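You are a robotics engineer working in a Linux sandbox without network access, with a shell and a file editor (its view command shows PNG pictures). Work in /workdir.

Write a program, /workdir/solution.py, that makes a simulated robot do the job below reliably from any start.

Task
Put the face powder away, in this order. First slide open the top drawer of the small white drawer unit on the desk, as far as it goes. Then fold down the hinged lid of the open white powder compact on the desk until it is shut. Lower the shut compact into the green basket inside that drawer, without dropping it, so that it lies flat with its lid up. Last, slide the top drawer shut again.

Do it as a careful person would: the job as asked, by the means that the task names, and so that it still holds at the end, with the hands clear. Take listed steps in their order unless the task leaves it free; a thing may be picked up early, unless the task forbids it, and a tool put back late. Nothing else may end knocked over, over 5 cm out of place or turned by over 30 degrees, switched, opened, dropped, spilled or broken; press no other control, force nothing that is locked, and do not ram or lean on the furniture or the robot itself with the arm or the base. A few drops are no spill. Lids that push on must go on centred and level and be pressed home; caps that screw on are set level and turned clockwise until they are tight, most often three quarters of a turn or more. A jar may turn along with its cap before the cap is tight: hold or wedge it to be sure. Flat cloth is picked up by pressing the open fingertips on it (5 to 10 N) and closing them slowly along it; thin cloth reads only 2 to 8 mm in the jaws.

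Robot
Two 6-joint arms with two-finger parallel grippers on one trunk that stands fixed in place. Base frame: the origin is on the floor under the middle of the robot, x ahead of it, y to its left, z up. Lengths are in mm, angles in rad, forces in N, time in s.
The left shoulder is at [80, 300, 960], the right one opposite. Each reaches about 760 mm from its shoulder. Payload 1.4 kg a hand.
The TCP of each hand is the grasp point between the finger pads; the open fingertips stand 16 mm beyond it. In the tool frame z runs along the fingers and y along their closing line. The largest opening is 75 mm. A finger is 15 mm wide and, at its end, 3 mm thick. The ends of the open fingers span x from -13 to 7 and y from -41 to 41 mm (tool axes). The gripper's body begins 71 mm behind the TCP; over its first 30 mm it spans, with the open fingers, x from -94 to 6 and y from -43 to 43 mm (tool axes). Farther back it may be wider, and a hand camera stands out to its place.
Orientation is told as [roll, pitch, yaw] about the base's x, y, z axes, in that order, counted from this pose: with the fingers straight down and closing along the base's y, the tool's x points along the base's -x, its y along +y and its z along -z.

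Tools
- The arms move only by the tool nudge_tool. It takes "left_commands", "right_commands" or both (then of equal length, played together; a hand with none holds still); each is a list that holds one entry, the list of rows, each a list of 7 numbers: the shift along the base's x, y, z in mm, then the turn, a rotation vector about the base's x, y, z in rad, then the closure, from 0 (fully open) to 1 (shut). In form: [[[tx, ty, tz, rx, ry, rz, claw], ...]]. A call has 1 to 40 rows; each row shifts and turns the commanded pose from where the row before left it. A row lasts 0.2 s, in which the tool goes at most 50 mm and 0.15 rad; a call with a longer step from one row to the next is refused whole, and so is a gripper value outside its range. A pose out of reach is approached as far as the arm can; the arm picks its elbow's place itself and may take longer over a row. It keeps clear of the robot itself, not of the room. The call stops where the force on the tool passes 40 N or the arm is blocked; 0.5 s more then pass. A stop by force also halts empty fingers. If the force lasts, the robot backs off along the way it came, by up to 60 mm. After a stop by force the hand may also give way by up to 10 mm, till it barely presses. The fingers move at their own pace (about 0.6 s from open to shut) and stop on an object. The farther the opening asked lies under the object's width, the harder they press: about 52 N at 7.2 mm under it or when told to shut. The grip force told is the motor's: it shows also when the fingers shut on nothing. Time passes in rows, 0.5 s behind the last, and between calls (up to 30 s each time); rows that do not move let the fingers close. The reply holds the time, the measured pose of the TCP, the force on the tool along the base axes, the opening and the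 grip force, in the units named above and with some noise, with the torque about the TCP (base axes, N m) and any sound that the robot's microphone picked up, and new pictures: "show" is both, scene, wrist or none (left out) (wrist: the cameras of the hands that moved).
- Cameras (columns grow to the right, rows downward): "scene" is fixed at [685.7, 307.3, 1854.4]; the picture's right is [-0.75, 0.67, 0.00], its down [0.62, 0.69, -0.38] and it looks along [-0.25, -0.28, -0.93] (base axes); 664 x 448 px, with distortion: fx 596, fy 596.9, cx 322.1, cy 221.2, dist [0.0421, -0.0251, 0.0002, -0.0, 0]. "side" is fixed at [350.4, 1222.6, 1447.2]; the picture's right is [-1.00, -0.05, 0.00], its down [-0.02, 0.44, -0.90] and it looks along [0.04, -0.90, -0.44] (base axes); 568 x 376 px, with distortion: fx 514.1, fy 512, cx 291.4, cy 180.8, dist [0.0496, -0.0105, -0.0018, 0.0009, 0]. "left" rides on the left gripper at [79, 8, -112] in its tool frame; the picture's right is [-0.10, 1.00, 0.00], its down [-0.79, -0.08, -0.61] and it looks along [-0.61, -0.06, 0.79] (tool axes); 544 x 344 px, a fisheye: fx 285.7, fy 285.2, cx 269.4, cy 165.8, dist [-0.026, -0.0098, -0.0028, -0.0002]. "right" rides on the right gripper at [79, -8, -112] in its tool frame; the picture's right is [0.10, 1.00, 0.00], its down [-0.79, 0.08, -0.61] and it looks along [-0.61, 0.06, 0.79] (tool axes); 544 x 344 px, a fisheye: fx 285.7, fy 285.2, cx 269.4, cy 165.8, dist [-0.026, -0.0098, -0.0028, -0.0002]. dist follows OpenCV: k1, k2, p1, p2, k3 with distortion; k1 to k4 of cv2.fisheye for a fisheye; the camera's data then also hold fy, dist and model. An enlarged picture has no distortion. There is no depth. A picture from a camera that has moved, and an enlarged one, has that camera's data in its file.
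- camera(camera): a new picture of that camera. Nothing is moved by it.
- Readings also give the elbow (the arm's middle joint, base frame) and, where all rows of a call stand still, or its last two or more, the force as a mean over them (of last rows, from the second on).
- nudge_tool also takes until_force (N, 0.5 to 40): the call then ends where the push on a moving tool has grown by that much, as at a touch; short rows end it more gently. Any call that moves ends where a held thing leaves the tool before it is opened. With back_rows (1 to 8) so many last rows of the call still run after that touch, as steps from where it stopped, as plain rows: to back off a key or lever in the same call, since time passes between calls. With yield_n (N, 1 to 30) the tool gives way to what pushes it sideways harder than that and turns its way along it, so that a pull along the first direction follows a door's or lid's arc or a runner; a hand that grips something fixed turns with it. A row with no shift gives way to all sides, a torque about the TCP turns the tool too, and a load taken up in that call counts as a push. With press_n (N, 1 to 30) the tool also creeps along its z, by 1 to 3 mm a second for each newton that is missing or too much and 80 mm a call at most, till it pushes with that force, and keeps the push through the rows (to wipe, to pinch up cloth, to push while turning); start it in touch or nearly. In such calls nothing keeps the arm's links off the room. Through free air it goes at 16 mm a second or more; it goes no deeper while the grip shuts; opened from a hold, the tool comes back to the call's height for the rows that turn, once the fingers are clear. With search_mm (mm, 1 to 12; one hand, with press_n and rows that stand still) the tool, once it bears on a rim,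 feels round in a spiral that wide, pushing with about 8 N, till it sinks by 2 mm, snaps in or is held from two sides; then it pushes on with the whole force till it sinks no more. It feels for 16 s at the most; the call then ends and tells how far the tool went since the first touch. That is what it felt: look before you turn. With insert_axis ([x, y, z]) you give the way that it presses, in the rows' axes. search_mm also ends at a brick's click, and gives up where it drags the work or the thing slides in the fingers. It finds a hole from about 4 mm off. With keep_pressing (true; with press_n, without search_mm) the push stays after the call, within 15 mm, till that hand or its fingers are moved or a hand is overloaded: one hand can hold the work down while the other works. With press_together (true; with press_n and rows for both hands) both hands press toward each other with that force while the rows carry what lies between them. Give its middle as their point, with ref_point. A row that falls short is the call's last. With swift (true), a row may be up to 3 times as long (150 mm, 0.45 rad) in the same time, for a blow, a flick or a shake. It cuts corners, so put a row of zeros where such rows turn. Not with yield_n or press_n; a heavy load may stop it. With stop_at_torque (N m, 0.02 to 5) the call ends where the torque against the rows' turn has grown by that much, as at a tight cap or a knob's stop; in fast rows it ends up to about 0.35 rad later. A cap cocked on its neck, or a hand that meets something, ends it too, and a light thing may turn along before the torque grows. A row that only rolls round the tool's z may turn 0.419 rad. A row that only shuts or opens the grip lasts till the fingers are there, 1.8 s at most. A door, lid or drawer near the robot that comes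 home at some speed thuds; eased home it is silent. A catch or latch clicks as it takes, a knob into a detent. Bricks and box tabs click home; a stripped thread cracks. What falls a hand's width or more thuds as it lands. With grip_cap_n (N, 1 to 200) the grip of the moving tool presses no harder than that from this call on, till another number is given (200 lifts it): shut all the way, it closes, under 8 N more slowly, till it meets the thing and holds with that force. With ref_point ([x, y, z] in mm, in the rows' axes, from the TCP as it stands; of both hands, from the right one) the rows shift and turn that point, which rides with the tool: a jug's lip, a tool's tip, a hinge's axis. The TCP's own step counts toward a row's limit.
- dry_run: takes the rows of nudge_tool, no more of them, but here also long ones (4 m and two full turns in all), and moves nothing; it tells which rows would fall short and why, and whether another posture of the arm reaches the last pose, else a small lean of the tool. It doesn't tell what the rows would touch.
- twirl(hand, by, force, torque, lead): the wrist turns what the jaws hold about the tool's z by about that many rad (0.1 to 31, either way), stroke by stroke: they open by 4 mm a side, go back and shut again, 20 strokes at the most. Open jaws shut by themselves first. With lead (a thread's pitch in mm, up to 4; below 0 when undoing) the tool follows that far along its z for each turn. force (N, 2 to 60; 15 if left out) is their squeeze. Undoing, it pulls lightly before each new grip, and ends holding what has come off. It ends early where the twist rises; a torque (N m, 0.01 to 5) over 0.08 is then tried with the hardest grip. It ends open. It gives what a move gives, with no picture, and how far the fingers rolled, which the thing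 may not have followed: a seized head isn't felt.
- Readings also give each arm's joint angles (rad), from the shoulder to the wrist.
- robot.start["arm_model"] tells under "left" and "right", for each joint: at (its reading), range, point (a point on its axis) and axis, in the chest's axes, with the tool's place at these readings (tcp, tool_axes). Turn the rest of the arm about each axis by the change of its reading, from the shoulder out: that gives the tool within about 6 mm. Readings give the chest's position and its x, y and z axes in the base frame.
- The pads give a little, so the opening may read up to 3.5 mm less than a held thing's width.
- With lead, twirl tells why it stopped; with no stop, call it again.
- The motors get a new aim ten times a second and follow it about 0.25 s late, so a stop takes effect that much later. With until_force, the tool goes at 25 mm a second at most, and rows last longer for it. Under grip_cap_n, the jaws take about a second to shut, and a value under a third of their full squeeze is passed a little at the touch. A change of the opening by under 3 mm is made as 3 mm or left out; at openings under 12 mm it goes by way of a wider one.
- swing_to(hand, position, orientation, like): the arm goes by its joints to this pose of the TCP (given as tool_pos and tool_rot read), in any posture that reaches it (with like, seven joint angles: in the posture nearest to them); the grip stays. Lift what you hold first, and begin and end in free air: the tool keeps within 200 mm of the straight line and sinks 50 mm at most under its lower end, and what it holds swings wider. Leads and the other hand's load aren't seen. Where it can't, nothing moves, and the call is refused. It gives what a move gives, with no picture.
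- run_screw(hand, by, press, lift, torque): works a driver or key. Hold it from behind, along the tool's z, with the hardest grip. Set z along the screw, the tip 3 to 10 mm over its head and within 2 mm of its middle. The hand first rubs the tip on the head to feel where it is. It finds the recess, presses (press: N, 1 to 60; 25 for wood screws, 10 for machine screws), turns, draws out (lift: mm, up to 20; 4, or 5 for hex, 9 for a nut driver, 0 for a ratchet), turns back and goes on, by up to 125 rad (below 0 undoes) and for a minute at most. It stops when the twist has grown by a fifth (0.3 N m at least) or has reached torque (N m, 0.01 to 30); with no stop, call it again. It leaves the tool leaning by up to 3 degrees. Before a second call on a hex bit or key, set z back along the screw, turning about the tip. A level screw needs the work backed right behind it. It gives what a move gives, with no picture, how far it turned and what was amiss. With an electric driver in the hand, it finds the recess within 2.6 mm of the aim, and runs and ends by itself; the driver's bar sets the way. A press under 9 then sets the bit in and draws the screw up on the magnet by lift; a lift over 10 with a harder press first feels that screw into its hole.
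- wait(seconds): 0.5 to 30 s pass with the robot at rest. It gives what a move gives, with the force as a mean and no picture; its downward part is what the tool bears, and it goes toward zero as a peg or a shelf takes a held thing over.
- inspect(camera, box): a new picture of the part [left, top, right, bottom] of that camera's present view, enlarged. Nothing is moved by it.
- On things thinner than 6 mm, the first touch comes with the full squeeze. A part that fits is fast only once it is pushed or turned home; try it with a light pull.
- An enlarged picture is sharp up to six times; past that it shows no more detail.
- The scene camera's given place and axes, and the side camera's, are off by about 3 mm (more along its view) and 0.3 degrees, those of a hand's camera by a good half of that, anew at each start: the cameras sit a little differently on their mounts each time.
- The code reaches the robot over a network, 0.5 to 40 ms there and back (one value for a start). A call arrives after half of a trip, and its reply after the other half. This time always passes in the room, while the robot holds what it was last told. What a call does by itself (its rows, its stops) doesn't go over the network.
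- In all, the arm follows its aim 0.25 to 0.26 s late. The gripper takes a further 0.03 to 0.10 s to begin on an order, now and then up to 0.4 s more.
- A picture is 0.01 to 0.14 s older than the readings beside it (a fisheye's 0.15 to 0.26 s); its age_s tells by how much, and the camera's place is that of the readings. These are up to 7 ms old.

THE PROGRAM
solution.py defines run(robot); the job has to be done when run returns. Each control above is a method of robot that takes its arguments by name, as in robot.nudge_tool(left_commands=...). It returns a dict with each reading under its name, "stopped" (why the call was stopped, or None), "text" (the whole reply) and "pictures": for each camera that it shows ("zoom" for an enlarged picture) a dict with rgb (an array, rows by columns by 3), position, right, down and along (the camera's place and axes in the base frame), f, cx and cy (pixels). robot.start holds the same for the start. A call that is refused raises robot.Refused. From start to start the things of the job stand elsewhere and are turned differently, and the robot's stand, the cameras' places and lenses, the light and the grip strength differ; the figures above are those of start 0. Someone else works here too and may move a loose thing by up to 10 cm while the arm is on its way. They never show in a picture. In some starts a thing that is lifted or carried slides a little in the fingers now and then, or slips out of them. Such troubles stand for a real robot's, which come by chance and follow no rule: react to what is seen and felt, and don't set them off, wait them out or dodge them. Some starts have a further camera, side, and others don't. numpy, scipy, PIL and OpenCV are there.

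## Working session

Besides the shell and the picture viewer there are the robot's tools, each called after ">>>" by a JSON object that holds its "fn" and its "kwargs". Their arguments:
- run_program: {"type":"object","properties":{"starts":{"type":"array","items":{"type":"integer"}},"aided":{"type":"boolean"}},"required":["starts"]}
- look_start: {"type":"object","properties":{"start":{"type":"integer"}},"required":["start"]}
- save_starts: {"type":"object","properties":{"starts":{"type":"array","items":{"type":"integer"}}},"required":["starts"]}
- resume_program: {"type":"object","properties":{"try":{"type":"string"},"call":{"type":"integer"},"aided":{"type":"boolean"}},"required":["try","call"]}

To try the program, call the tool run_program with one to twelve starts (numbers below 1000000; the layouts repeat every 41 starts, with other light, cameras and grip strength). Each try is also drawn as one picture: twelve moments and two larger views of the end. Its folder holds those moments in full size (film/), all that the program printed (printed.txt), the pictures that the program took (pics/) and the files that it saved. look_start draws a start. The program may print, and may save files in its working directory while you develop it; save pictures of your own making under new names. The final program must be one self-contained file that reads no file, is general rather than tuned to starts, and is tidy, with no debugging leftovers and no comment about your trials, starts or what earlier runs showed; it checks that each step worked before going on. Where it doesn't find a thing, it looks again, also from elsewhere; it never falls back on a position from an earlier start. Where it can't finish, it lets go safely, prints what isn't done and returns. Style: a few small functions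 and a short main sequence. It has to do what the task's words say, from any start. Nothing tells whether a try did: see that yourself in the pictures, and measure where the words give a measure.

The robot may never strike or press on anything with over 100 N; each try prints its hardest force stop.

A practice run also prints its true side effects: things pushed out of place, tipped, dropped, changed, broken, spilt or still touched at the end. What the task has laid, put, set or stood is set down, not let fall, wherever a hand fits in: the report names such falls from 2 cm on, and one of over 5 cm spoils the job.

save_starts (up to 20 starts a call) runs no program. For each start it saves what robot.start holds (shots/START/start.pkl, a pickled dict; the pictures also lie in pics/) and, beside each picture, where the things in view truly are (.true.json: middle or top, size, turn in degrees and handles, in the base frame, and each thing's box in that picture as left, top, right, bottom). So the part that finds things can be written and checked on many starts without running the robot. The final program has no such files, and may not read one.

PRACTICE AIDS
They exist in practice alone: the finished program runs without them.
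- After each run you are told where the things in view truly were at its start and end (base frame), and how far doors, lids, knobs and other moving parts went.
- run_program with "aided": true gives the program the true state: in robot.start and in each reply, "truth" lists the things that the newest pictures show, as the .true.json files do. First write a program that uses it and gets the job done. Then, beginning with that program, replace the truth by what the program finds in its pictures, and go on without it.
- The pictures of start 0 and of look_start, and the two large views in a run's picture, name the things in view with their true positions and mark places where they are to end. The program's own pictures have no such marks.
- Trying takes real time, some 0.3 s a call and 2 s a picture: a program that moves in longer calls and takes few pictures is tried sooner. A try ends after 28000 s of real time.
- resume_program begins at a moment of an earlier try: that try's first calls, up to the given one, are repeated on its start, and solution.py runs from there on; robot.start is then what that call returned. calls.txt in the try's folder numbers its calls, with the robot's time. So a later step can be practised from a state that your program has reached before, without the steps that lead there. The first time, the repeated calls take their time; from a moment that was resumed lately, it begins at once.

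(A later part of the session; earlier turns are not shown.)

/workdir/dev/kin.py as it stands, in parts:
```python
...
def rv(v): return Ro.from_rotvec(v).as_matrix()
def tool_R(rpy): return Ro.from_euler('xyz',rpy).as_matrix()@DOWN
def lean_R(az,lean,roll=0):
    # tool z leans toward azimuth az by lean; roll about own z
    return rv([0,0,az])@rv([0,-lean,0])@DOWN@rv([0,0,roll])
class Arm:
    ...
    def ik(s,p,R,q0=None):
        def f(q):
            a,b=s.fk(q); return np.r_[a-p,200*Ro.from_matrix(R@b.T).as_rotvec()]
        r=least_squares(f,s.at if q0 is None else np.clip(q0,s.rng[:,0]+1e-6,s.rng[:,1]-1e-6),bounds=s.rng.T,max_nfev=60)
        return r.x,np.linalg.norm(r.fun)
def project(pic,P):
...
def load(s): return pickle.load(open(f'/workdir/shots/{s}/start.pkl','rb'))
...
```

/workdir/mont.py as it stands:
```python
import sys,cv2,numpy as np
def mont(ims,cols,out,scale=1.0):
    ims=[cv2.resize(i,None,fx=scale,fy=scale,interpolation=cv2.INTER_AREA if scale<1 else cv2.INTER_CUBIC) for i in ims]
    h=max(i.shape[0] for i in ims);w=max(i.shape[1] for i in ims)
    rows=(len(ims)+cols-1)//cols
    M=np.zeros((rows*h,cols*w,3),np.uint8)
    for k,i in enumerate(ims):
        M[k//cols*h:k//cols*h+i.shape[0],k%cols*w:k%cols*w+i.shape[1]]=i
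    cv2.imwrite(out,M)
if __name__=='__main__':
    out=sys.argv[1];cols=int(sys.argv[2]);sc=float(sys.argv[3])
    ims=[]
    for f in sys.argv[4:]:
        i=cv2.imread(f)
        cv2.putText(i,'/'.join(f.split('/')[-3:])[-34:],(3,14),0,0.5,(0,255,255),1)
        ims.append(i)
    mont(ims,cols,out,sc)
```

View /tmp/m.png

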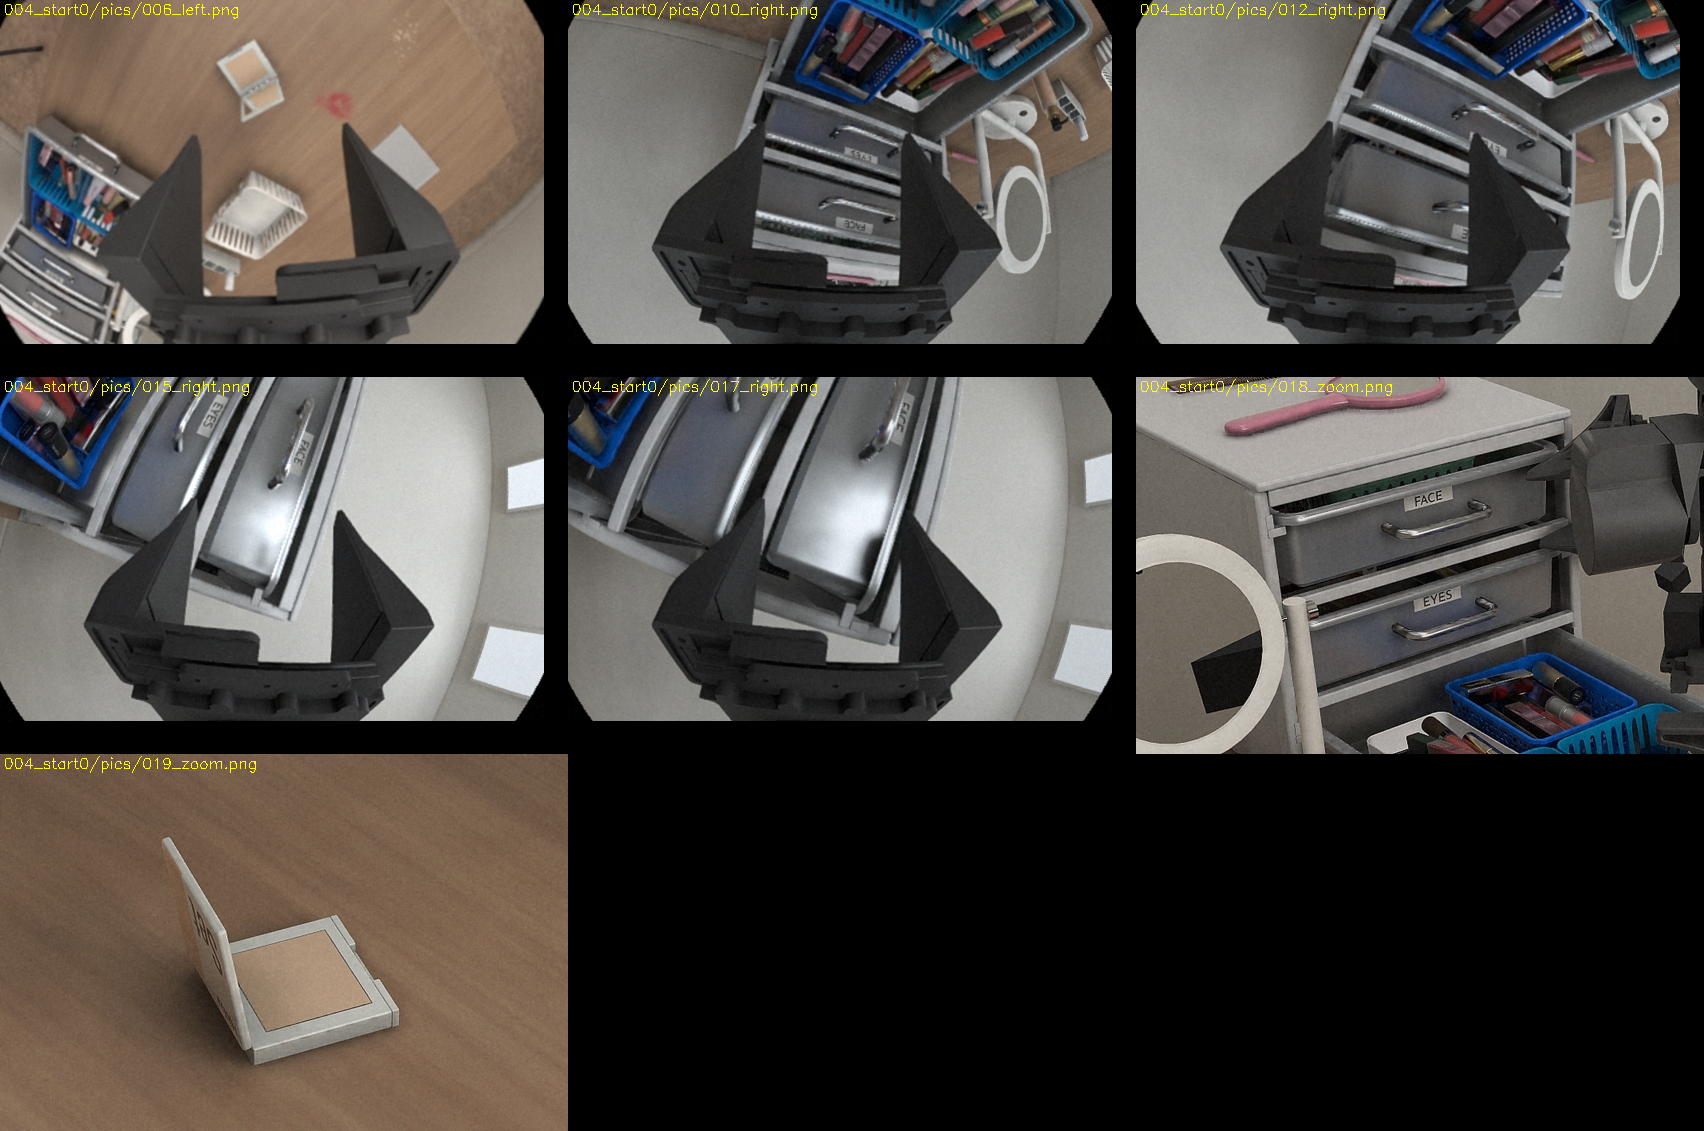

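```bash
cd /workdir; python3 -c "
import pickle
L=pickle.load(open('runs/004_start0/log.pkl','rb'))
for t,r in L:
    if t=='look': print(r['text'][560:]); print(r.keys()); break
for t,r in L:
    if t=='z': print(r['text'],r['taken'],{k:(v if k!='rgb' else v.shape) for k,v in r['pictures']['zoom'].items()})
print(L[-1][1]['text'])
"; cat > /tmp/a.py <<'E'
import sys; sys.path.insert(0,'/workdir/dev')
from kin import *
np.set_printoptions(precision=2,suppress=True)
d=load(0); L=Arm(d,'left'); A=Arm(d,'right')
ax=np.array([-1,1,0])/2**.5
h=np.array([662,-96,954])
print(A.ik(h+ax*220+[0,0,40],lean_R(np.radians(-45),np.radians(45))))
for h in ([662,-96,954],[662,-167,954],[733,-96,954],[733,-167,954],[697,-61,954]):
  print(h)
  for az in (-45,-30,-15,0,15):
    for lean in (60,75,90):
      for roll in (-90,90):
        e=[A.ik(np.array(h)+ax*u,lean_R(np.radians(az),np.radians(lean),np.radians(roll)))[1] for u in (0,80,160,240,320,370)]
        if max(e)<30: print('  ',az,lean,roll,np.round(e))
E
python3 /tmp/a.py
```

```text
_elbow: [232.1, -177.0, 1142.0]
right hand out of reach, approached as far as the arm can: row 6 (row 6: joint 4 at its end (1 is at the shoulder); short by 7.0 mm and 0.017 rad)
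right joints allow a turn about the tool's z of: [1.047, 0.0]
chest position: [-0.1, -0.1, 960.0]
chest axes: [[1.0, 0.0, 0.0], [0.0, 1.0, 0.0], [0.0, 0.0, 1.0]]
dict_keys(['stopped', 'text', 'clock', 'left_tool_pos', 'left_tool_rot', 'left_force', 'left_torque', 'left_finger_gap', 'left_grasp_force', 'left_joint angles', 'left_elbow', 'right_tool_pos', 'right_tool_rot', 'right_force', 'right_torque', 'right_finger_gap', 'right_grasp_force', 'right_joint angles', 'right_elbow', 'right hand out of reach, approached as far as the arm can', "right joints allow a turn about the tool's z of", 'chest position', 'chest axes', 'truth', 'pictures'])
(array([0.83, 1.1 , 0.24, 1.51, 2.37, 1.43]), np.float64(57.410975603156054))
[662, -96, 954]
   -15 75 -90 [ 0.  0.  0.  0.  0. 16.]
   -15 90 -90 [0. 0. 0. 0. 0. 0.]
   -15 90 90 [0. 0. 0. 0. 0. 0.]
   0 60 -90 [0. 0. 0. 0. 0. 0.]
   0 75 -90 [0. 0. 0. 0. 0. 0.]
   0 75 90 [0. 0. 0. 0. 0. 5.]
   0 90 -90 [0. 0. 0. 0. 0. 0.]
   0 90 90 [0. 0. 0. 0. 0. 0.]
   15 60 -90 [0. 0. 0. 0. 0. 0.]
   15 60 90 [0. 0. 0. 0. 0. 0.]
   15 75 -90 [0. 0. 0. 0. 0. 0.]
   15 75 90 [0. 0. 0. 0. 0. 0.]
   15 90 -90 [0. 0. 0. 0. 0. 0.]
   15 90 90 [0. 0. 0. 0. 0. 0.]
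[662, -167, 954]
   -30 60 -90 [ 0.  0.  0.  0. 16. 30.]
   -30 75 -90 [ 0.  0.  0.  0. 11. 28.]
   -30 90 -90 [ 0.  0.  0.  0. 11. 27.]
   -15 60 -90 [0. 0. 0. 0. 0. 0.]
   -15 75 -90 [0. 0. 0. 0. 0. 0.]
   -15 75 90 [ 0.  0.  0.  0. 18. 30.]
   -15 90 -90 [0. 0. 0. 0. 0. 0.]
   -15 90 90 [0. 0. 0. 0. 0. 0.]
   0 60 -90 [0. 0. 0. 0. 0. 0.]
   0 60 90 [ 0.  0.  0.  0. 14. 29.]
   0 75 -90 [0. 0. 0. 0. 0. 0.]
   0 75 90 [0. 0. 0. 0. 0. 0.]
   0 90 -90 [0. 0. 0. 0. 0. 0.]
   0 90 90 [0. 0. 0. 0. 0. 0.]
   15 60 -90 [0. 0. 0. 0. 0. 0.]
   15 60 90 [0. 0. 0. 0. 0. 0.]
   15 75 -90 [0. 0. 0. 0. 0. 0.]
   15 75 90 [0. 0. 0. 0. 0. 0.]
   15 90 -90 [0. 0. 0. 0. 0. 0.]
   15 90 90 [0. 0. 0. 0. 0. 0.]
[733, -96, 954]
   -30 90 90 [ 0.  0.  0.  0.  4. 19.]
   -15 75 -90 [ 1.  0.  0.  0.  9. 21.]
   -15 75 90 [ 0.  0.  0.  0. 14. 23.]
   -15 90 -90 [0. 0. 0. 0. 0. 0.]
   -15 90 90 [0. 0. 0. 0. 0. 0.]
   0 60 -90 [0. 0. 0. 0. 0. 6.]
   0 60 90 [ 0.  0.  0.  0. 11. 23.]
   0 75 -90 [0. 0. 0. 0. 0. 0.]
   0 75 90 [0. 0. 0. 0. 0. 0.]
   0 90 -90 [0. 0. 0. 0. 0. 0.]
   0 90 90 [0. 0. 0. 0. 0. 0.]
   15 60 -90 [0. 0. 0. 0. 0. 0.]
   15 60 90 [0. 0. 0. 0. 0. 0.]
   15 75 -90 [0. 0. 0. 0. 0. 0.]
   15 75 90 [0. 0. 0. 0. 0. 0.]
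   15 90 -90 [0. 0. 0. 0. 0. 0.]
   15 90 90 [0. 0. 0. 0. 0. 0.]
[733, -167, 954]
   -30 75 -90 [ 8.  0.  0.  0. 14. 27.]
   -30 90 -90 [0. 0. 0. 0. 0. 9.]
   -30 90 90 [0. 0. 0. 0. 0. 9.]
   -15 60 -90 [2. 0. 0. 0. 0. 3.]
   -15 75 -90 [0. 0. 0. 0. 0. 0.]
   -15 75 90 [ 0.  0.  0.  0.  5. 16.]
   -15 90 -90 [0. 0. 0. 0. 0. 0.]
   -15 90 90 [0. 0. 0. 0. 0. 0.]
   0 60 -90 [0. 0. 0. 0. 0. 0.]
   0 60 90 [ 0.  0.  0.  0.  0. 12.]
   0 75 -90 [0. 0. 0. 0. 0. 0.]
   0 75 90 [0. 0. 0. 0. 0. 0.]
   0 90 -90 [0. 0. 0. 0. 0. 0.]
   0 90 90 [0. 0. 0. 0. 0. 0.]
   15 60 -90 [0. 0. 0. 0. 0. 0.]
   15 60 90 [0. 0. 0. 0. 0. 0.]
   15 75 -90 [0. 0. 0. 0. 0. 0.]
   15 75 90 [0. 0. 0. 0. 0. 0.]
   15 90 -90 [0. 0. 0. 0. 0. 0.]
   15 90 90 [0. 0. 0. 0. 0. 0.]
[697, -61, 954]
   -15 90 -90 [ 0.  0.  0.  0.  0. 14.]
   -15 90 90 [0. 0. 0. 0. 0. 0.]
   0 60 -90 [ 0.  0.  0.  0.  6. 19.]
   0 75 -90 [0. 0. 0. 0. 0. 0.]
   0 75 90 [0. 0. 0. 0. 0. 1.]
   0 90 -90 [0. 0. 0. 0. 0. 0.]
   0 90 90 [0. 0. 0. 0. 0. 0.]
   15 60 -90 [0. 0. 0. 0. 0. 0.]
   15 60 90 [0. 0. 0. 0. 0. 0.]
   15 75 -90 [0. 0. 0. 0. 0. 0.]
   15 75 90 [0. 0. 0. 0. 0. 0.]
   15 90 -90 [0. 0. 0. 0. 0. 0.]
   15 90 90 [0. 0. 0. 0. 0. 0.]Traceback (most recent call last):
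  File "<string>", line 7, in <module>
    if t=='z': print(r['text'],r['taken'],{k:(v if k!='rgb' else v.shape) for k,v in r['pictures']['zoom'].items()})
                               ~^^^^^^^^^
KeyError: 'taken'
```

```bash
cd /workdir; cat > dev/mot.py <<'E'
from kin import *
import time
np.set_printoptions(precision=1,suppress=True,linewidth=160)
LOG=[]
rad=np.radians
def keep(tag,r):
    LOG.append((tag,r)); return r
def dump():
    pickle.dump(LOG,open('log.pkl','wb'))
class Hand:
    def __init__(s,robot,name,claw=0.):
        s.robot=robot;s.n=name;s.r=robot.start
        if name+'_tool_pos' not in s.r: s.r=robot.wait(seconds=0.5)
        s.claw=claw; s.goal=s.pose()
    def pose(s): return np.array(s.r[s.n+'_tool_pos']),tool_R(s.r[s.n+'_tool_rot'])
    def say(s,tag):
        p,R=s.pose()
        ex=[f'{k}: {v}' for k,v in s.r.items() if not any(w in k for w in ('_tool_','_force','_torque','_gap','_joint','_elbow','chest','allow','truth','pictures','text','clock','stopped'))]
        print(f"{tag:7s} t={s.r['clock']:.1f} p={p} err={p-s.goal[0]} rerr={np.degrees(Ro.from_matrix(R@s.goal[1].T).as_rotvec())} F={np.array(s.r[s.n+'_force'])} gap={s.r[s.n+'_finger_gap']} g={s.r[s.n+'_grasp_force']}",s.r['stopped'] or '',*ex)
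    def rows(s,rows,tag='',**k):
        s.r=keep(tag,s.robot.nudge_tool(**{s.n+'_commands':[[[float(x) for x in r] for r in rows]]},**k))
        s.say(tag); return s.r
    def shift(s,d=(0,0,0),w=(0,0,0),claw=None,step=40,turn=0.12,tag='',n=1,goal=None,**k):
        if claw is not None: s.claw=claw
        d=np.array(d,float);w=np.array(w,float)
        s.goal=goal or (s.goal[0]+d,rv(w)@s.goal[1])
        n=int(min(40,max(n,np.ceil(np.linalg.norm(d)/step),np.ceil(np.linalg.norm(w)/turn))))
        return s.rows([[*(d/n),*(w/n),s.claw]]*n,tag,**k)
    def move(s,p=None,R=None,fix=0,**k):
        p=s.goal[0] if p is None else np.array(p,float); R=s.goal[1] if R is None else R
        for i in range(fix+1):
            a,b=s.pose()
            if i and np.linalg.norm(p-a)<1.5: break
            s.shift(p-a,Ro.from_matrix(R@b.T).as_rotvec(),goal=(p,R),**k)
        return s.r
    def pic(s,cam=None,tag='pic'):
        r=keep(tag,s.robot.camera(camera=cam or s.n)); s.last=r
        return r['pictures'][cam or s.n]
def tr(r,name):
    for t in r['truth']:
        if t['name']==name: return t
def zoom(robot,cam,pic,P,half,tag='z'):
    u,v=project(pic,P)[0]; H,W=pic['rgb'].shape[:2]
    b=[int(max(0,u-half)),int(max(0,v-half*.7)),int(min(W,u+half)),int(min(H,v+half*.7))]
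    if b[2]-b[0]<10 or b[3]-b[1]<10: return None
    return keep(tag,robot.inspect(camera=cam,box=b))
E
cat > solution.py <<'E'
import sys; sys.path.insert(0,'/workdir/dev')
from mot import *
def run(robot):
  try:
    L=Hand(robot,'left');Rh=Hand(robot,'right')
    h=np.array(tr(robot.start,'face drawer')['handles'][0])
    ax=np.array([-1,1,0])/2**.5
    L.move([300,450,1000],tag='up')
    Rh.move([420,-260,1000],tag='r1')
    G=lean_R(rad(-12),rad(90),rad(90))
    Rh.move([520,-200,980],lean_R(rad(5),rad(60),rad(45)),tag='r2')
    Rh.move(h+ax*150,G,tag='look',fix=1)
    Rh.pic()
    keep('z',robot.inspect(camera='right',box=[150,40,400,250]))
    Rh.move(h+ax*50,G,tag='look',fix=2,claw=0.4)
    Rh.pic()
    zoom(robot,'side',robot.start['pictures']['side'],h,50)
    zoom(robot,'scene',robot.start['pictures']['scene'],h,55)
    for i in range(3):
        Rh.shift(-ax*15,step=5,tag='in')
    Rh.pic()
    Rh.shift(-ax*30,step=3,tag='touch',until_force=10)
    Rh.pic()
    zoom(robot,'side',robot.start['pictures']['side'],h,50)
    zoom(robot,'scene',robot.start['pictures']['scene'],h,55)
    Rh.shift(ax*4,tag='back')
    Rh.shift(claw=1,n=3,tag='shut')
    Rh.pic()
    for i in range(6):
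        Rh.shift(ax*50,step=12,tag='pull'); print(tr(Rh.r,'face drawer'))
    for i in range(4):
        Rh.shift(ax*12,step=4,tag='pull'); print(tr(Rh.r,'face drawer'))
    Rh.shift(-ax*15,step=5,tag='relax')
    Rh.shift(claw=0.4,n=2,tag='open')
    Rh.shift(ax*40,step=20,tag='away')
    Rh.pic();Rh.pic('side');Rh.pic('scene')
    zoom(robot,'side',robot.start['pictures']['side'],h+ax*200,100)
    zoom(robot,'scene',robot.start['pictures']['scene'],h+ax*200,130)
  finally:
    dump()
E
```

```text
(no output)
```

>>> {"fn": "run_program", "kwargs": {"starts": [0], "aided": true}}

```text
start 0: the program ran to its end; ended at 36 s after 42 calls; force stops 0; side effects: none; picture: runs/005_start0/film.png
truly, at the start (base frame, mm): face drawer middle [815.0, -249.0, 939.0], slid to 0.0 (shut 0.0, open 320.0); setting powder compact lid middle [400.0, 401.0, 758.0], turned to 100.0 degrees (shut 0.0, open 125.0); setting powder compact middle [366.0, 386.0, 724.0], turned -66.0 degrees; green basket middle [757.0, -213.0, 948.0], turned -45.0 degrees; champagne-cased red lipstick middle [571.0, -140.0, 772.0], turned -144.0 degrees; champagne-cased red lipstick cap middle [594.0, -169.0, 771.0], turned -144.0 degrees; rose lip tint middle [523.0, 97.0, 751.0], turned -140.0 degrees; lilac-cased currant lipstick middle [570.0, -142.0, 752.0], turned -136.0 degrees; lilac-cased currant lipstick cap middle [596.0, -168.0, 752.0], turned -136.0 degrees; clear lip gloss middle [579.0, 131.0, 752.0], turned -138.0 degrees; pale pink lip gloss middle [546.0, 94.0, 759.0], turned -141.0 degrees; mini lip gloss middle [518.0, 87.0, 738.0], turned -136.0 degrees; clear-capped coral lipstick sleeve middle [567.0, -114.0, 759.0], turned to 810.0 degrees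 (shut 0.0, open 810.0); clear-capped coral lipstick middle [580.0, -125.0, 761.0], turned 49.0 degrees; yellow lip oil middle [564.0, 98.0, 755.0], turned -145.0 degrees; white basket middle [629.0, 361.0, 748.0], turned -132.0 degrees
truly, at the end (base frame, mm): face drawer middle [589.0, -23.0, 939.0], slid to 320.0 (shut 0.0, open 320.0); setting powder compact lid middle [400.0, 401.0, 758.0], turned to 100.0 degrees (shut 0.0, open 125.0); setting powder compact middle [366.0, 386.0, 724.0], turned -66.0 degrees; green basket middle [531.0, 13.0, 948.0], turned -45.0 degrees; nude liquid lipstick middle [452.0, 45.0, 755.0], turned 162.0 degrees; rose lip tint middle [523.0, 97.0, 751.0], turned -140.0 degrees; pale pink lip gloss middle [546.0, 94.0, 759.0], turned -141.0 degrees; lip balm tube middle [527.0, 68.0, 762.0], turned -142.0 degrees; nude liquid lipstick cap middle [448.0, 32.0, 755.0], turned 162.0 degrees; yellow lip oil middle [564.0, 98.0, 755.0], turned -145.0 degrees; clear-capped taupe lipstick middle [482.0, 48.0, 739.0], turned -135.0 degrees; pink-cased rose lipstick middle [415.0, 11.0, 752.0], turned -141.0 degrees; clear-capped dusky pink lipstick middle [491.0, 21.0, 755.0], turned -117.0 degrees; orange liquid lipstick cap middle [586.0, 92.0, 762.0], turned 28.0 degrees; rose lip tint cap middle [533.0, 84.0, 752.0], turned -140.0 degrees; clear lip gloss middle [579.0, 131.0, 752.0], turned -138.0 degrees
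truly, parts that move: face drawer slides from 0 (shut) to 320 (open) mm: 0 at the start, 0 to 320 on the way, 320 at the end; setting powder compact lid turns from 0 (shut) to 125 (open) degrees: 100 at the start, 100 to 100 on the way, 100 at the end; clear-capped coral lipstick sleeve turns from 0 (shut) to 810 (open) degrees: 810 at the start, 810 to 810 on the way, 810 at the end; clear-capped coral lipstick bullet slides from -1 (shut) to 34 (open) mm: 33 at the start, 33 to 33 on the way, 33 at the end; clear-capped dusky pink lipstick bullet slides from -1 (shut) to 23 (open) mm: 11 at the start, 11 to 11 on the way, 11 at the end; clear-capped dusky pink lipstick sleeve turns from 0 (shut) to 540 (open) degrees: 270 at the start, 270 to 270 on the way, 270 at the end; brown eyeshadow palette lid turns from 0 (shut) to 125 (open) degrees: -0 at the start, -0 to -0 on the way, -0 at the end; lip drawer slides from 0 (shut) to 320 (open) mm: 320 at the start, 320 to 320 on the way, 320 at the end
.0, 320.0]}
pull    t=25.4 p=[535.4  31.2 967.6] err=[-0.   0.6 13.6] rerr=[ 2.3 -1.7 -1.1] F=[ 6.8 -0.9  1.7] gap=6.5 g=51.5 
{'name': 'face drawer', 'centre': [687.0, -121.0, 939.0], 'handles': [[534.0, 32.0, 954.0]], 'moves': 'slides', 'axis': [-0.71, 0.71, 0.0], 'now': 180.8, 'shut_open': [0.0, 320.0]}
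pull    t=26.9 p=[498.8  67.4 967.1] err=[-1.3  1.5 13.1] rerr=[ 2.3 -1.4 -0.2] F=[ 6.1 -2.2  1.4] gap=6.5 g=52.0 
{'name': 'face drawer', 'centre': [651.0, -85.0, 939.0], 'handles': [[498.0, 68.0, 954.0]], 'moves': 'slides', 'axis': [-0.71, 0.71, 0.0], 'now': 232.2, 'shut_open': [0.0, 320.0]}
pull    t=28.4 p=[464.8 101.1 966.3] err=[ 0.1 -0.2 12.3] rerr=[ 2.2 -1.3 -1.1] F=[ 4.3 -4.7  1.7] gap=6.5 g=51.8 
{'name': 'face drawer', 'centre': [617.0, -51.0, 939.0], 'handles': [[464.0, 102.0, 954.0]], 'moves': 'slides', 'axis': [-0.71, 0.71, 0.0], 'now': 280.2, 'shut_open': [0.0, 320.0]}
pull    t=29.7 p=[456.8 109.5 966.6] err=[ 0.6 -0.3 12.6] rerr=[ 2.2 -1.3 -1.5] F=[ 5.8 -1.5  1.2] gap=6.5 g=52.1 
{'name': 'face drawer', 'centre': [609.0, -43.0, 939.0], 'handles': [[456.0, 110.0, 954.0]], 'moves': 'slides', 'axis': [-0.71, 0.71, 0.0], 'now': 291.3, 'shut_open': [0.0, 320.0]}
pull    t=30.8 p=[449.8 116.4 966.4] err=[ 2.1 -1.9 12.4] rerr=[ 2.2 -1.2 -1.5] F=[ 3.9 -5.5  0.7] gap=6.5 g=52.0 
{'name': 'face drawer', 'centre': [602.0, -36.0, 939.0], 'handles': [[449.0, 117.0, 954.0]], 'moves': 'slides', 'axis': [-0.71, 0.71, 0.0], 'now': 301.3, 'shut_open': [0.0, 320.0]}
pull    t=31.9 p=[441.7 124.2 966.2] err=[ 2.4 -2.5 12.2] rerr=[ 2.2 -1.2 -1.6] F=[ 3.9 -5.3  2.2] gap=6.5 g=51.5 
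{'name': 'face drawer', 'centre': [594.0, -28.0, 939.0], 'handles': [[441.0, 125.0, 954.0]], 'moves': 'slides', 'axis': [-0.71, 0.71, 0.0], 'now': 312.3, 'shut_open': [0.0, 320.0]}
pull    t=33.0 p=[435.9 129.9 966.2] err=[ 5.1 -5.3 12.2] rerr=[ 2.2 -1.1 -2.2] F=[ 4.3 -6.1  2.1] gap=6.5 g=51.6 
{'name': 'face drawer', 'centre': [589.0, -23.0, 939.0], 'handles': [[436.0, 130.0, 954.0]], 'moves': 'slides', 'axis': [-0.71, 0.71, 0.0], 'now': 320.0, 'shut_open': [0.0, 320.0]}
relax   t=34.2 p=[437.2 129.1 966.7] err=[-4.2  4.5 12.7] rerr=[ 2.3 -1.4 -1.8] F=[4.6 4.9 0.7] gap=6.5 g=51.4 
open    t=35.3 p=[432.2 134.3 965.4] err=[-9.2  9.7 11.4] rerr=[ 1.5 -1.3 -0.6] F=[1.1 2.2 0.3] gap=44.7 g=0.0  left_mean force: [-0.05, -0.3, -0.21] right_mean force: [2.01, 2.34, 0.69]
away    t=36.3 p=[402.9 162.8 959.1] err=[-10.2   9.9   5.1] rerr=[ 0.2 -0.5  0.3] F=[ 0.3  0.9 -1.3] gap=44.7 g=0.0
```

```bash
cd /workdir; grep -v "^{" runs/005_start0/printed.txt | head -17 | cut -c1-200; ls runs/005_start0/pics/*.png | tail -n +5 | xargs python3 mont.py /tmp/m.png 3 1
```

```text
up      t=1.8 p=[299.7 451.5 996.9] err=[-0.3  1.5 -3.1] rerr=[0.  0.8 0.2] F=[-0.3 -0.8 -2.7] gap=74.9 g=0.1 
r1      t=3.1 p=[ 429.  -260.5  998.3] err=[ 9.  -0.5 -1.7] rerr=[ 0.4 -2.4  0.1] F=[ 5.9 -1.2  2.5] gap=74.9 g=0.0 
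r2      t=5.8 p=[ 511.9 -201.1  976.8] err=[-8.1 -1.1 -3.2] rerr=[0.3 2.8 1.3] F=[4.2 0.  0.8] gap=74.9 g=0.0 
look    t=8.1 p=[556.6   9.6 961.2] err=[ 0.7 -0.5  7.2] rerr=[-0.3 -0.5 -0.4] F=[-5.8 -5.2  3.9] gap=74.9 g=0.1 
look    t=8.8 p=[556.6   9.6 955. ] err=[ 0.7 -0.5  1. ] rerr=[ 0.  -0.3 -0.3] F=[-3.1 -2.2  3.2] gap=74.9 g=0.0 
look    t=9.9 p=[623.3 -57.1 956.4] err=[-3.3  3.5  2.4] rerr=[ 0.4 -0.8 -0.2] F=[-6.1 -1.9  2.3] gap=45.0 g=0.0 
look    t=10.7 p=[625.9 -58.8 949.7] err=[-0.7  1.8 -4.3] rerr=[-0.1  0.7  0.3] F=[-4.6 -1.2  1.4] gap=45.0 g=0.1 
look    t=11.5 p=[627.5 -62.4 951.1] err=[ 0.9 -1.8 -2.9] rerr=[-0.2  0.4 -0.1] F=[-0.7  1.  -0.4] gap=45.0 g=0.0 
in      t=12.6 p=[637.8 -73.1 958.5] err=[ 0.5 -1.8  4.5] rerr=[ 0.3 -0.5 -0.1] F=[-4.2 -1.4  2.3] gap=45.0 g=0.2 
in      t=13.7 p=[648.1 -82.1 959.6] err=[ 0.2 -0.2  5.6] rerr=[ 0.3 -0.5 -0.1] F=[-4.5 -1.1  2.5] gap=45.0 g=0.1 
in      t=14.8 p=[657.4 -93.3 958.9] err=[-1.1 -0.8  4.9] rerr=[ 0.3 -0.5 -0.1] F=[-5.6 -1.7  1.8] gap=45.0 g=0.0 
touch   t=17.0 p=[ 667.6 -100.9  960.3] err=[-12.1  12.8   6.3] rerr=[ 0.3 -0.7  0.3] F=[ 1.   0.6 -1.5] gap=45.0 g=0.0 stopped in row 8 (right hand): the force on the tool changed by as much as was a
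back    t=17.8 p=[665.5 -99.8 956.3] err=[-11.3  11.    2.3] rerr=[ 0.1 -0.2  0.3] F=[ 5.2  2.3 -1.1] gap=45.0 g=0.2 
shut    t=19.3 p=[665.8 -99.6 969.7] err=[-11.   11.2  15.7] rerr=[ 1.  -2.   0.4] F=[3.  1.9 0.8] gap=6.5 g=52.0  left_mean force: [0.02, -0.19, -0.06] right_mean force: [3.19, 1.34, 0.26]
pull    t=20.8 p=[636.9 -69.8 969.8] err=[-4.6  5.7 15.8] rerr=[ 1.4 -2.3  0.2] F=[9.6 1.4 0.1] gap=6.5 g=52.5 
pull    t=22.3 p=[603.3 -36.5 969. ] err=[-2.8  3.6 15. ] rerr=[ 1.8 -2.2 -0.1] F=[7.3 0.2 0.6] gap=6.5 g=51.4 
pull    t=23.9 p=[569.1  -2.3 968.5] err=[-1.7  2.5 14.5] rerr=[ 2.1 -2.1 -0.4] F=[11.3  2.8  0.2] gap=6.5 g=51.6 
```

View /tmp/m.png

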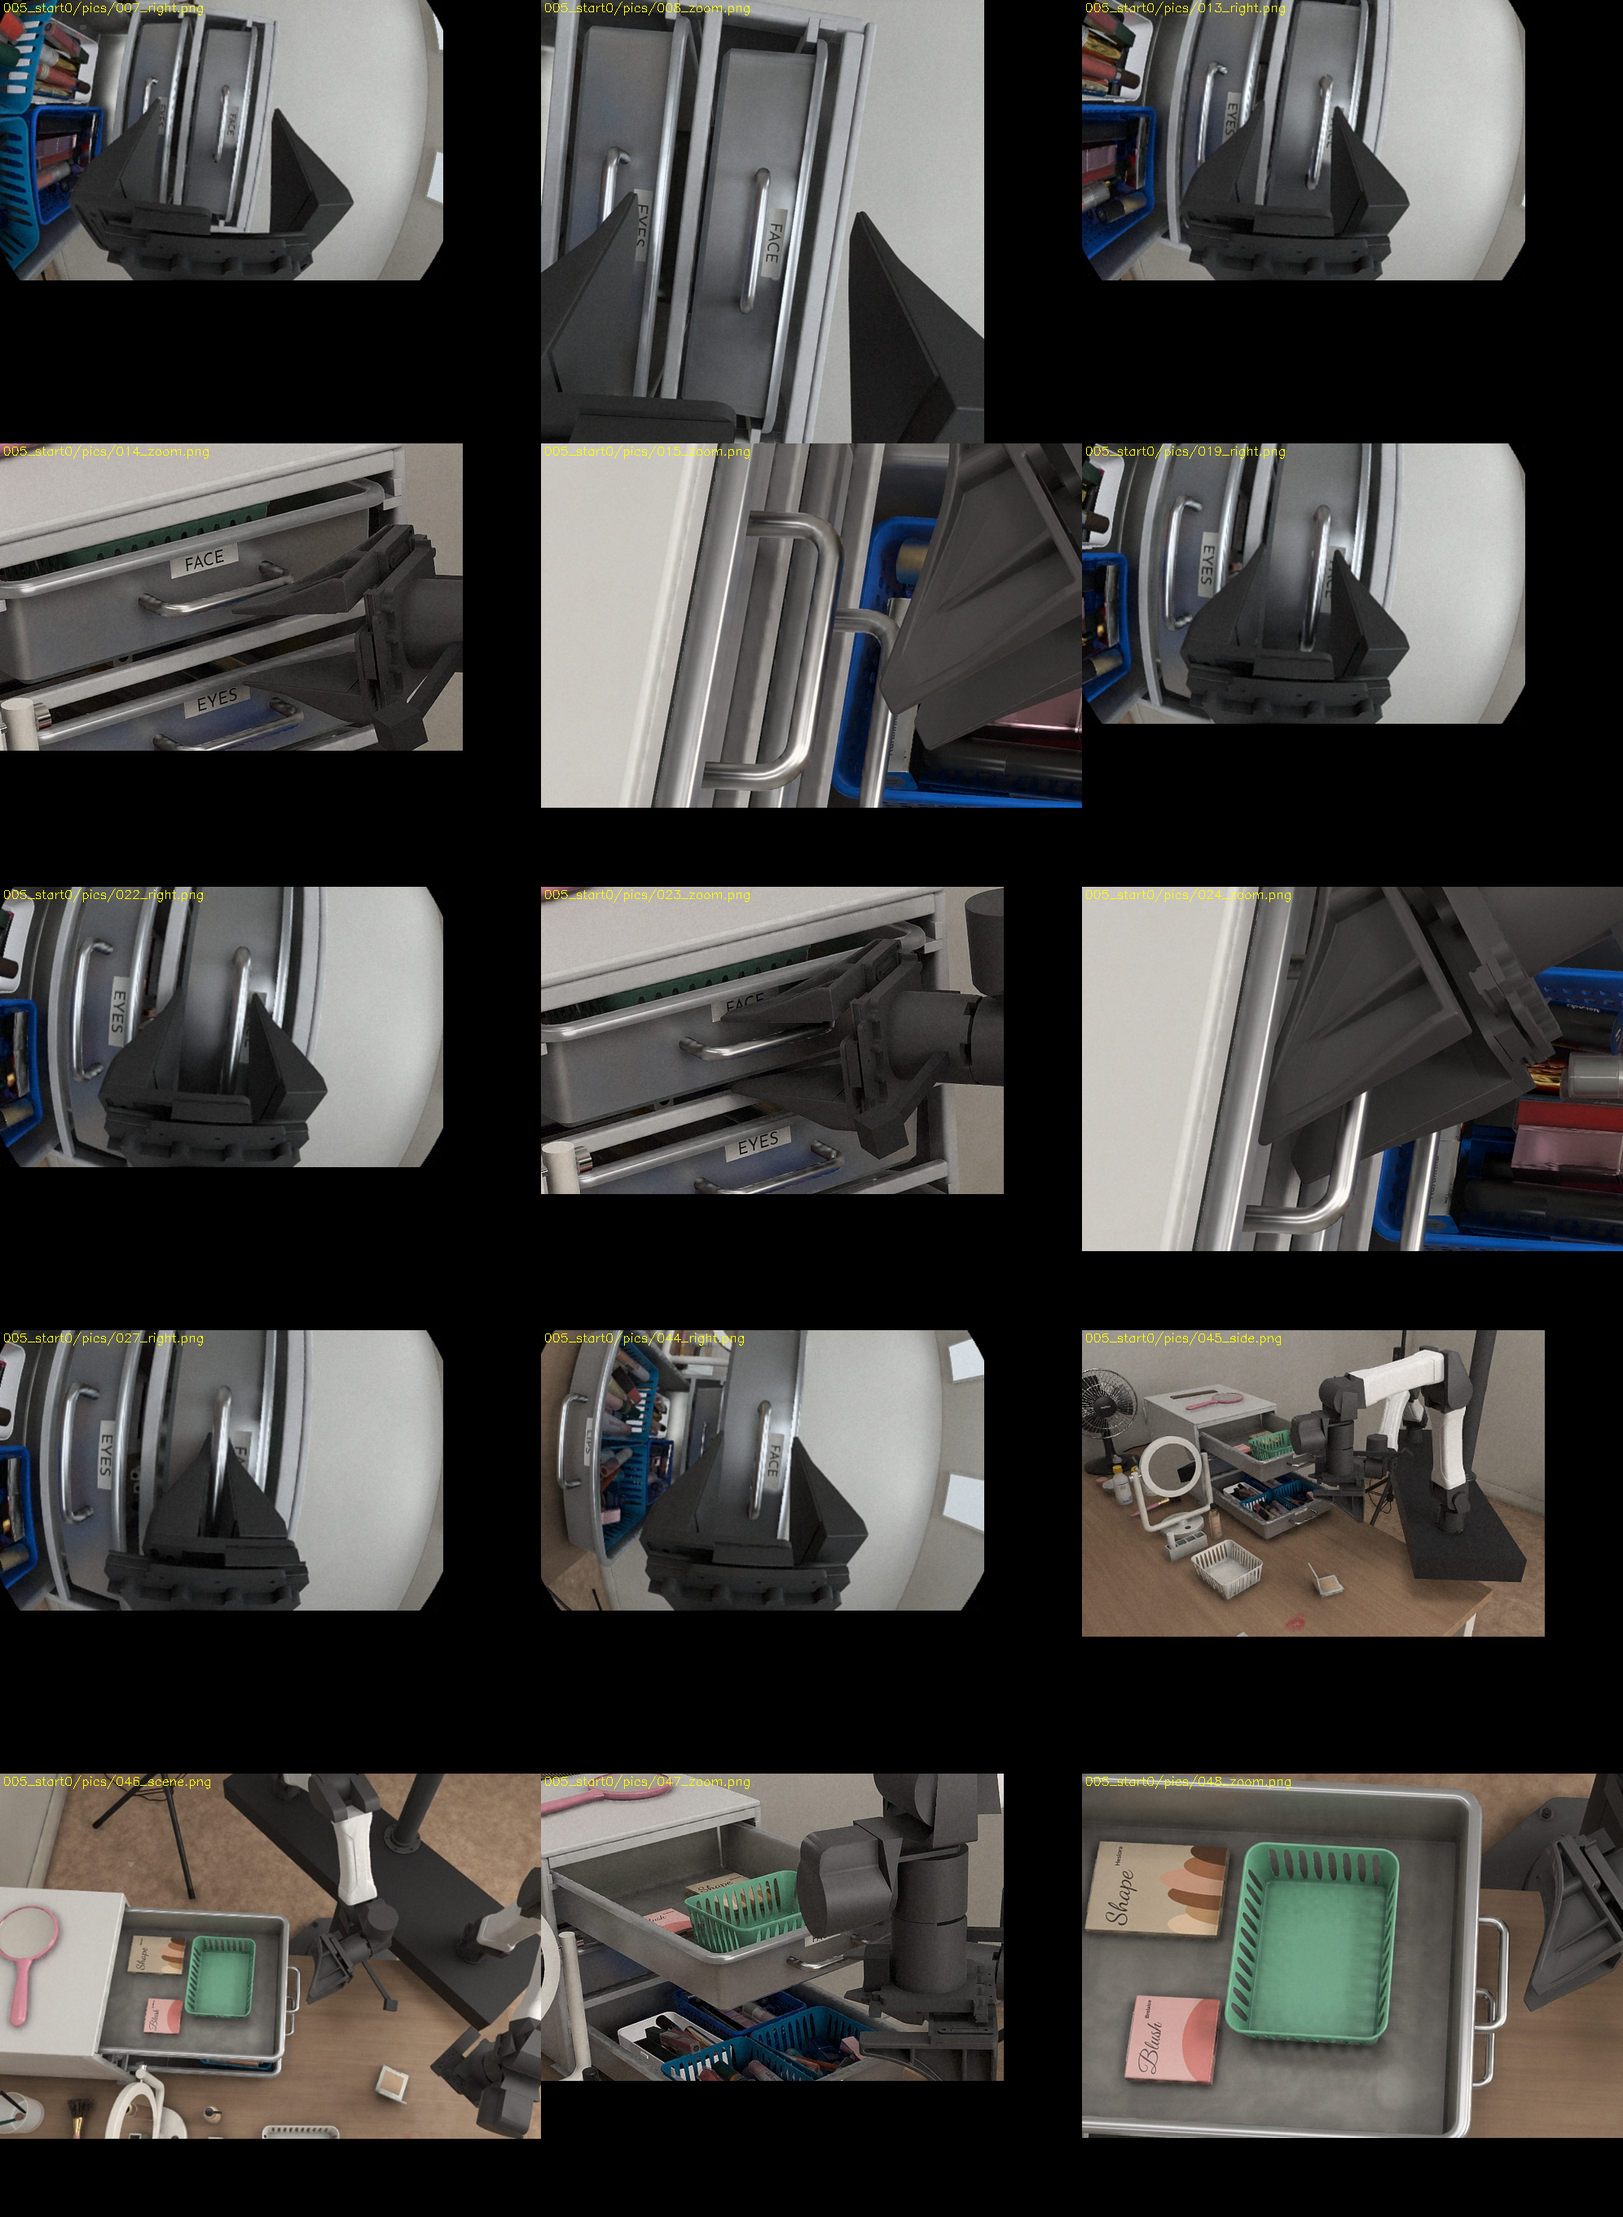

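```bash
cd /workdir; cat >> dev/kin.py <<'E'
def rectify(pic,o,ex,ey,xr,yr,res=2,grid=20):
    xs=np.arange(xr[0],xr[1],1/res); ys=np.arange(yr[1],yr[0],-1/res)
    X,Y=np.meshgrid(xs,ys); P=np.array(o)+X.reshape(-1,1)*np.array(ex)+Y.reshape(-1,1)*np.array(ey)
    uv=project(pic,P).reshape(*X.shape,2).astype(np.float32)
    im=cv2.remap(np.ascontiguousarray(pic['rgb'][...,::-1]),uv[...,0],uv[...,1],cv2.INTER_LINEAR)
    if grid:
        for x in range(int(np.ceil(xr[0]/grid))*grid,xr[1],grid):
            c=int((x-xr[0])*res); im[::6,c]=(0,255,255); cv2.putText(im,str(x),(c+1,10),0,0.35,(0,0,255),1)
        for y in range(int(np.floor(yr[1]/grid))*grid,yr[0],-grid):
            c=int((yr[1]-y)*res); im[c,::6]=(0,255,255); cv2.putText(im,str(y),(0,c-1),0,0.35,(0,0,255),1)
    return im
def logpics(run):
    L=pickle.load(open(f'/workdir/runs/{run}/log.pkl','rb'))
    return [(t,c,p,r) for t,r in L for c,p in (r.get('pictures') or {}).items()]
E
cat > /tmp/a.py <<'E'
import sys; sys.path.insert(0,'/workdir/dev'); sys.path.insert(0,'/workdir')
from kin import *
from mont import mont
ax=np.array([-1,1,0])/2**.5; lat=np.array([1,1,0])/2**.5
P=logpics('005_start0'); Q=logpics('004_start0')
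for i,(t,c,p,r) in enumerate(P): print(i,t,c,p['rgb'].shape,p['f'])
h=np.array([662,-96,0.])
a=rectify(Q[5][2],h-ax*28,-lat,[0,0,1],(-170,170),(780,1030),2.5)
b=rectify(P[-1][2],h+ax*320+[0,0,982],ax,lat,(-300,40),(-150,150),2.3)
mont([a,b],2,'/tmp/m.png')
E
python3 /tmp/a.py
```

```text
0 pic right (344, 544, 3) 285.7
1 z zoom (544, 544, 3) 530.8
2 pic right (344, 544, 3) 285.7
3 z zoom (377, 568, 3) 2755.0
4 z zoom (447, 664, 3) 3471.2
5 pic right (344, 544, 3) 285.7
6 pic right (344, 544, 3) 285.7
7 z zoom (377, 568, 3) 2755.0
8 z zoom (447, 664, 3) 3471.2
9 pic right (344, 544, 3) 285.7
10 pic right (344, 544, 3) 285.7
11 pic side (376, 568, 3) 514.1
12 pic scene (448, 664, 3) 596.0
13 z zoom (377, 568, 3) 1380.8
14 z zoom (447, 664, 3) 1468.1
```

View /tmp/m.png

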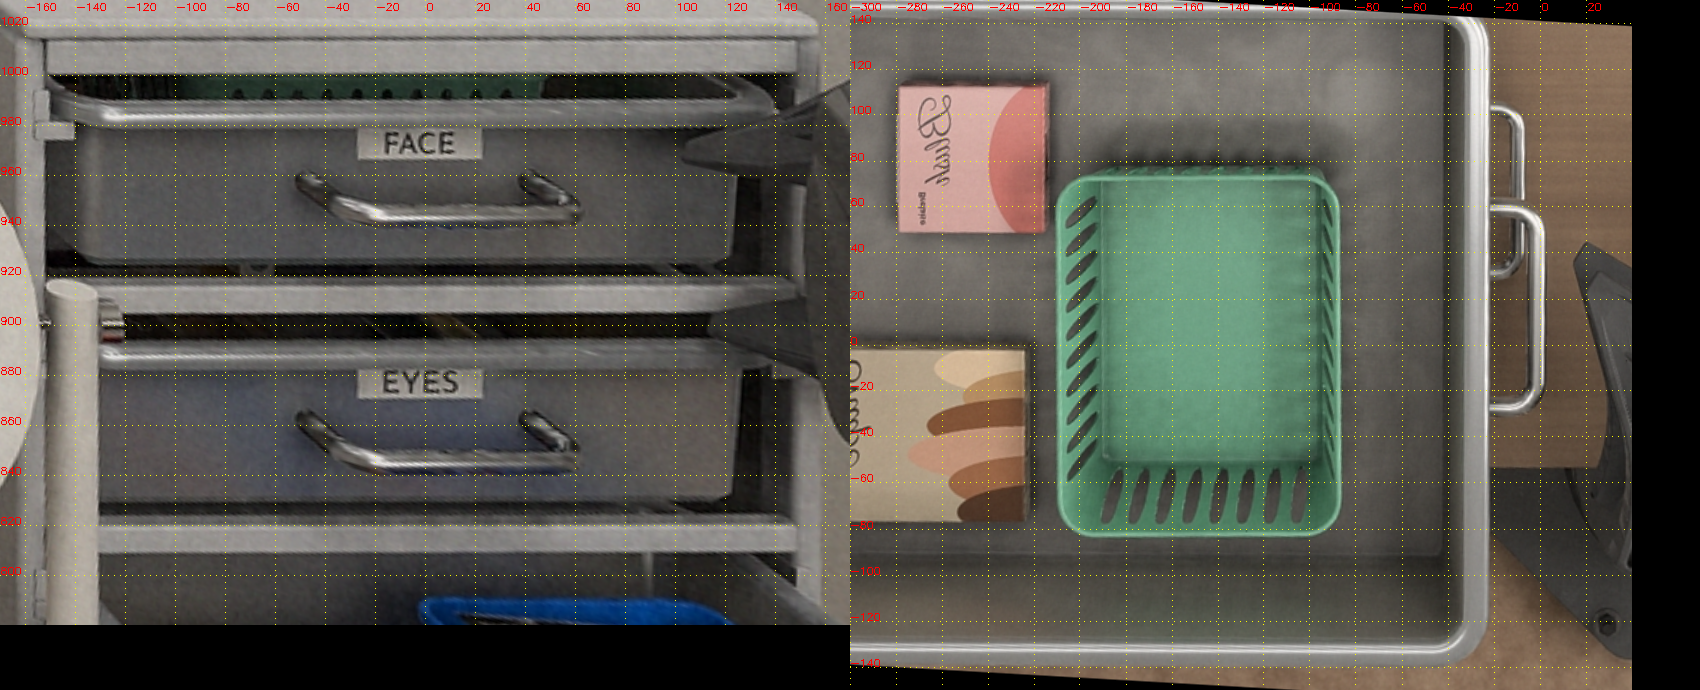

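```bash
cd /workdir; cat > solution.py <<'E'
import sys; sys.path.insert(0,'/workdir/dev')
from mot import *
def st(robot,cam='side'):
    r=robot.camera(camera=cam)
    c=tr(r,'setting powder compact');l=tr(r,'setting powder compact lid')
    print('   ',c and (c['centre'],c['yaw'],c['tilt']),l and l['now'])
    return r
def run(robot):
  try:
    L=Hand(robot,'left');Rh=Hand(robot,'right',0.4)
    Rh.shift([0,0,100],tag='up')
    Rh.move([450,-150,1080],lean_R(rad(20),rad(60),rad(45)),tag='r2')
    Rh.move([350,-300,980],lean_R(0,rad(10)),tag='r2')
    r=st(robot); side=r['pictures']['side']
    c=np.array(tr(r,'setting powder compact')['centre']); piv=np.array(tr(r,'setting powder compact lid')['pivot'])
    f=(c-piv)*[1,1,0]; f/=np.linalg.norm(f)
    L.move([480,520,900],lean_R(rad(30),rad(70)),tag='lean')
    L.move([480,520,830],tag='lean')
    L.shift([0,0,-110],until_force=8,step=5,tag='camtest')
    zoom(robot,'side',side,L.pose()[0]+[-60,0,0],90)
    L.shift([0,0,80],tag='up')
    G=lean_R(rad(20),rad(20))
    L.move([400,420,860],G,claw=1,tag='over')
    L.pic()
    p=piv-f*30+[0,0,45+14]
    L.move(p+[0,0,50],fix=1,tag='above')
    L.move(p,fix=1,tag='behind'); L.pic()
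    zoom(robot,'side',side,c+[0,0,40],50)
    for i in range(6):
        L.shift(f*12+[0,0,-max(0,i-2)*5],step=4,tag='push'); st(robot)
        if i%2: zoom(robot,'side',side,c+[0,0,40],50)
    L.shift([0,0,-45],until_force=10,step=3,tag='press');st(robot)
    zoom(robot,'side',side,c+[0,0,40],50)
    L.shift([0,0,60],tag='up');st(robot)
    zoom(robot,'side',side,c+[0,0,20],40)
    L.shift([0,0,40],claw=0,n=3,tag='up');L.pic()
  finally:
    dump()
E
```

```text
(no output)
```

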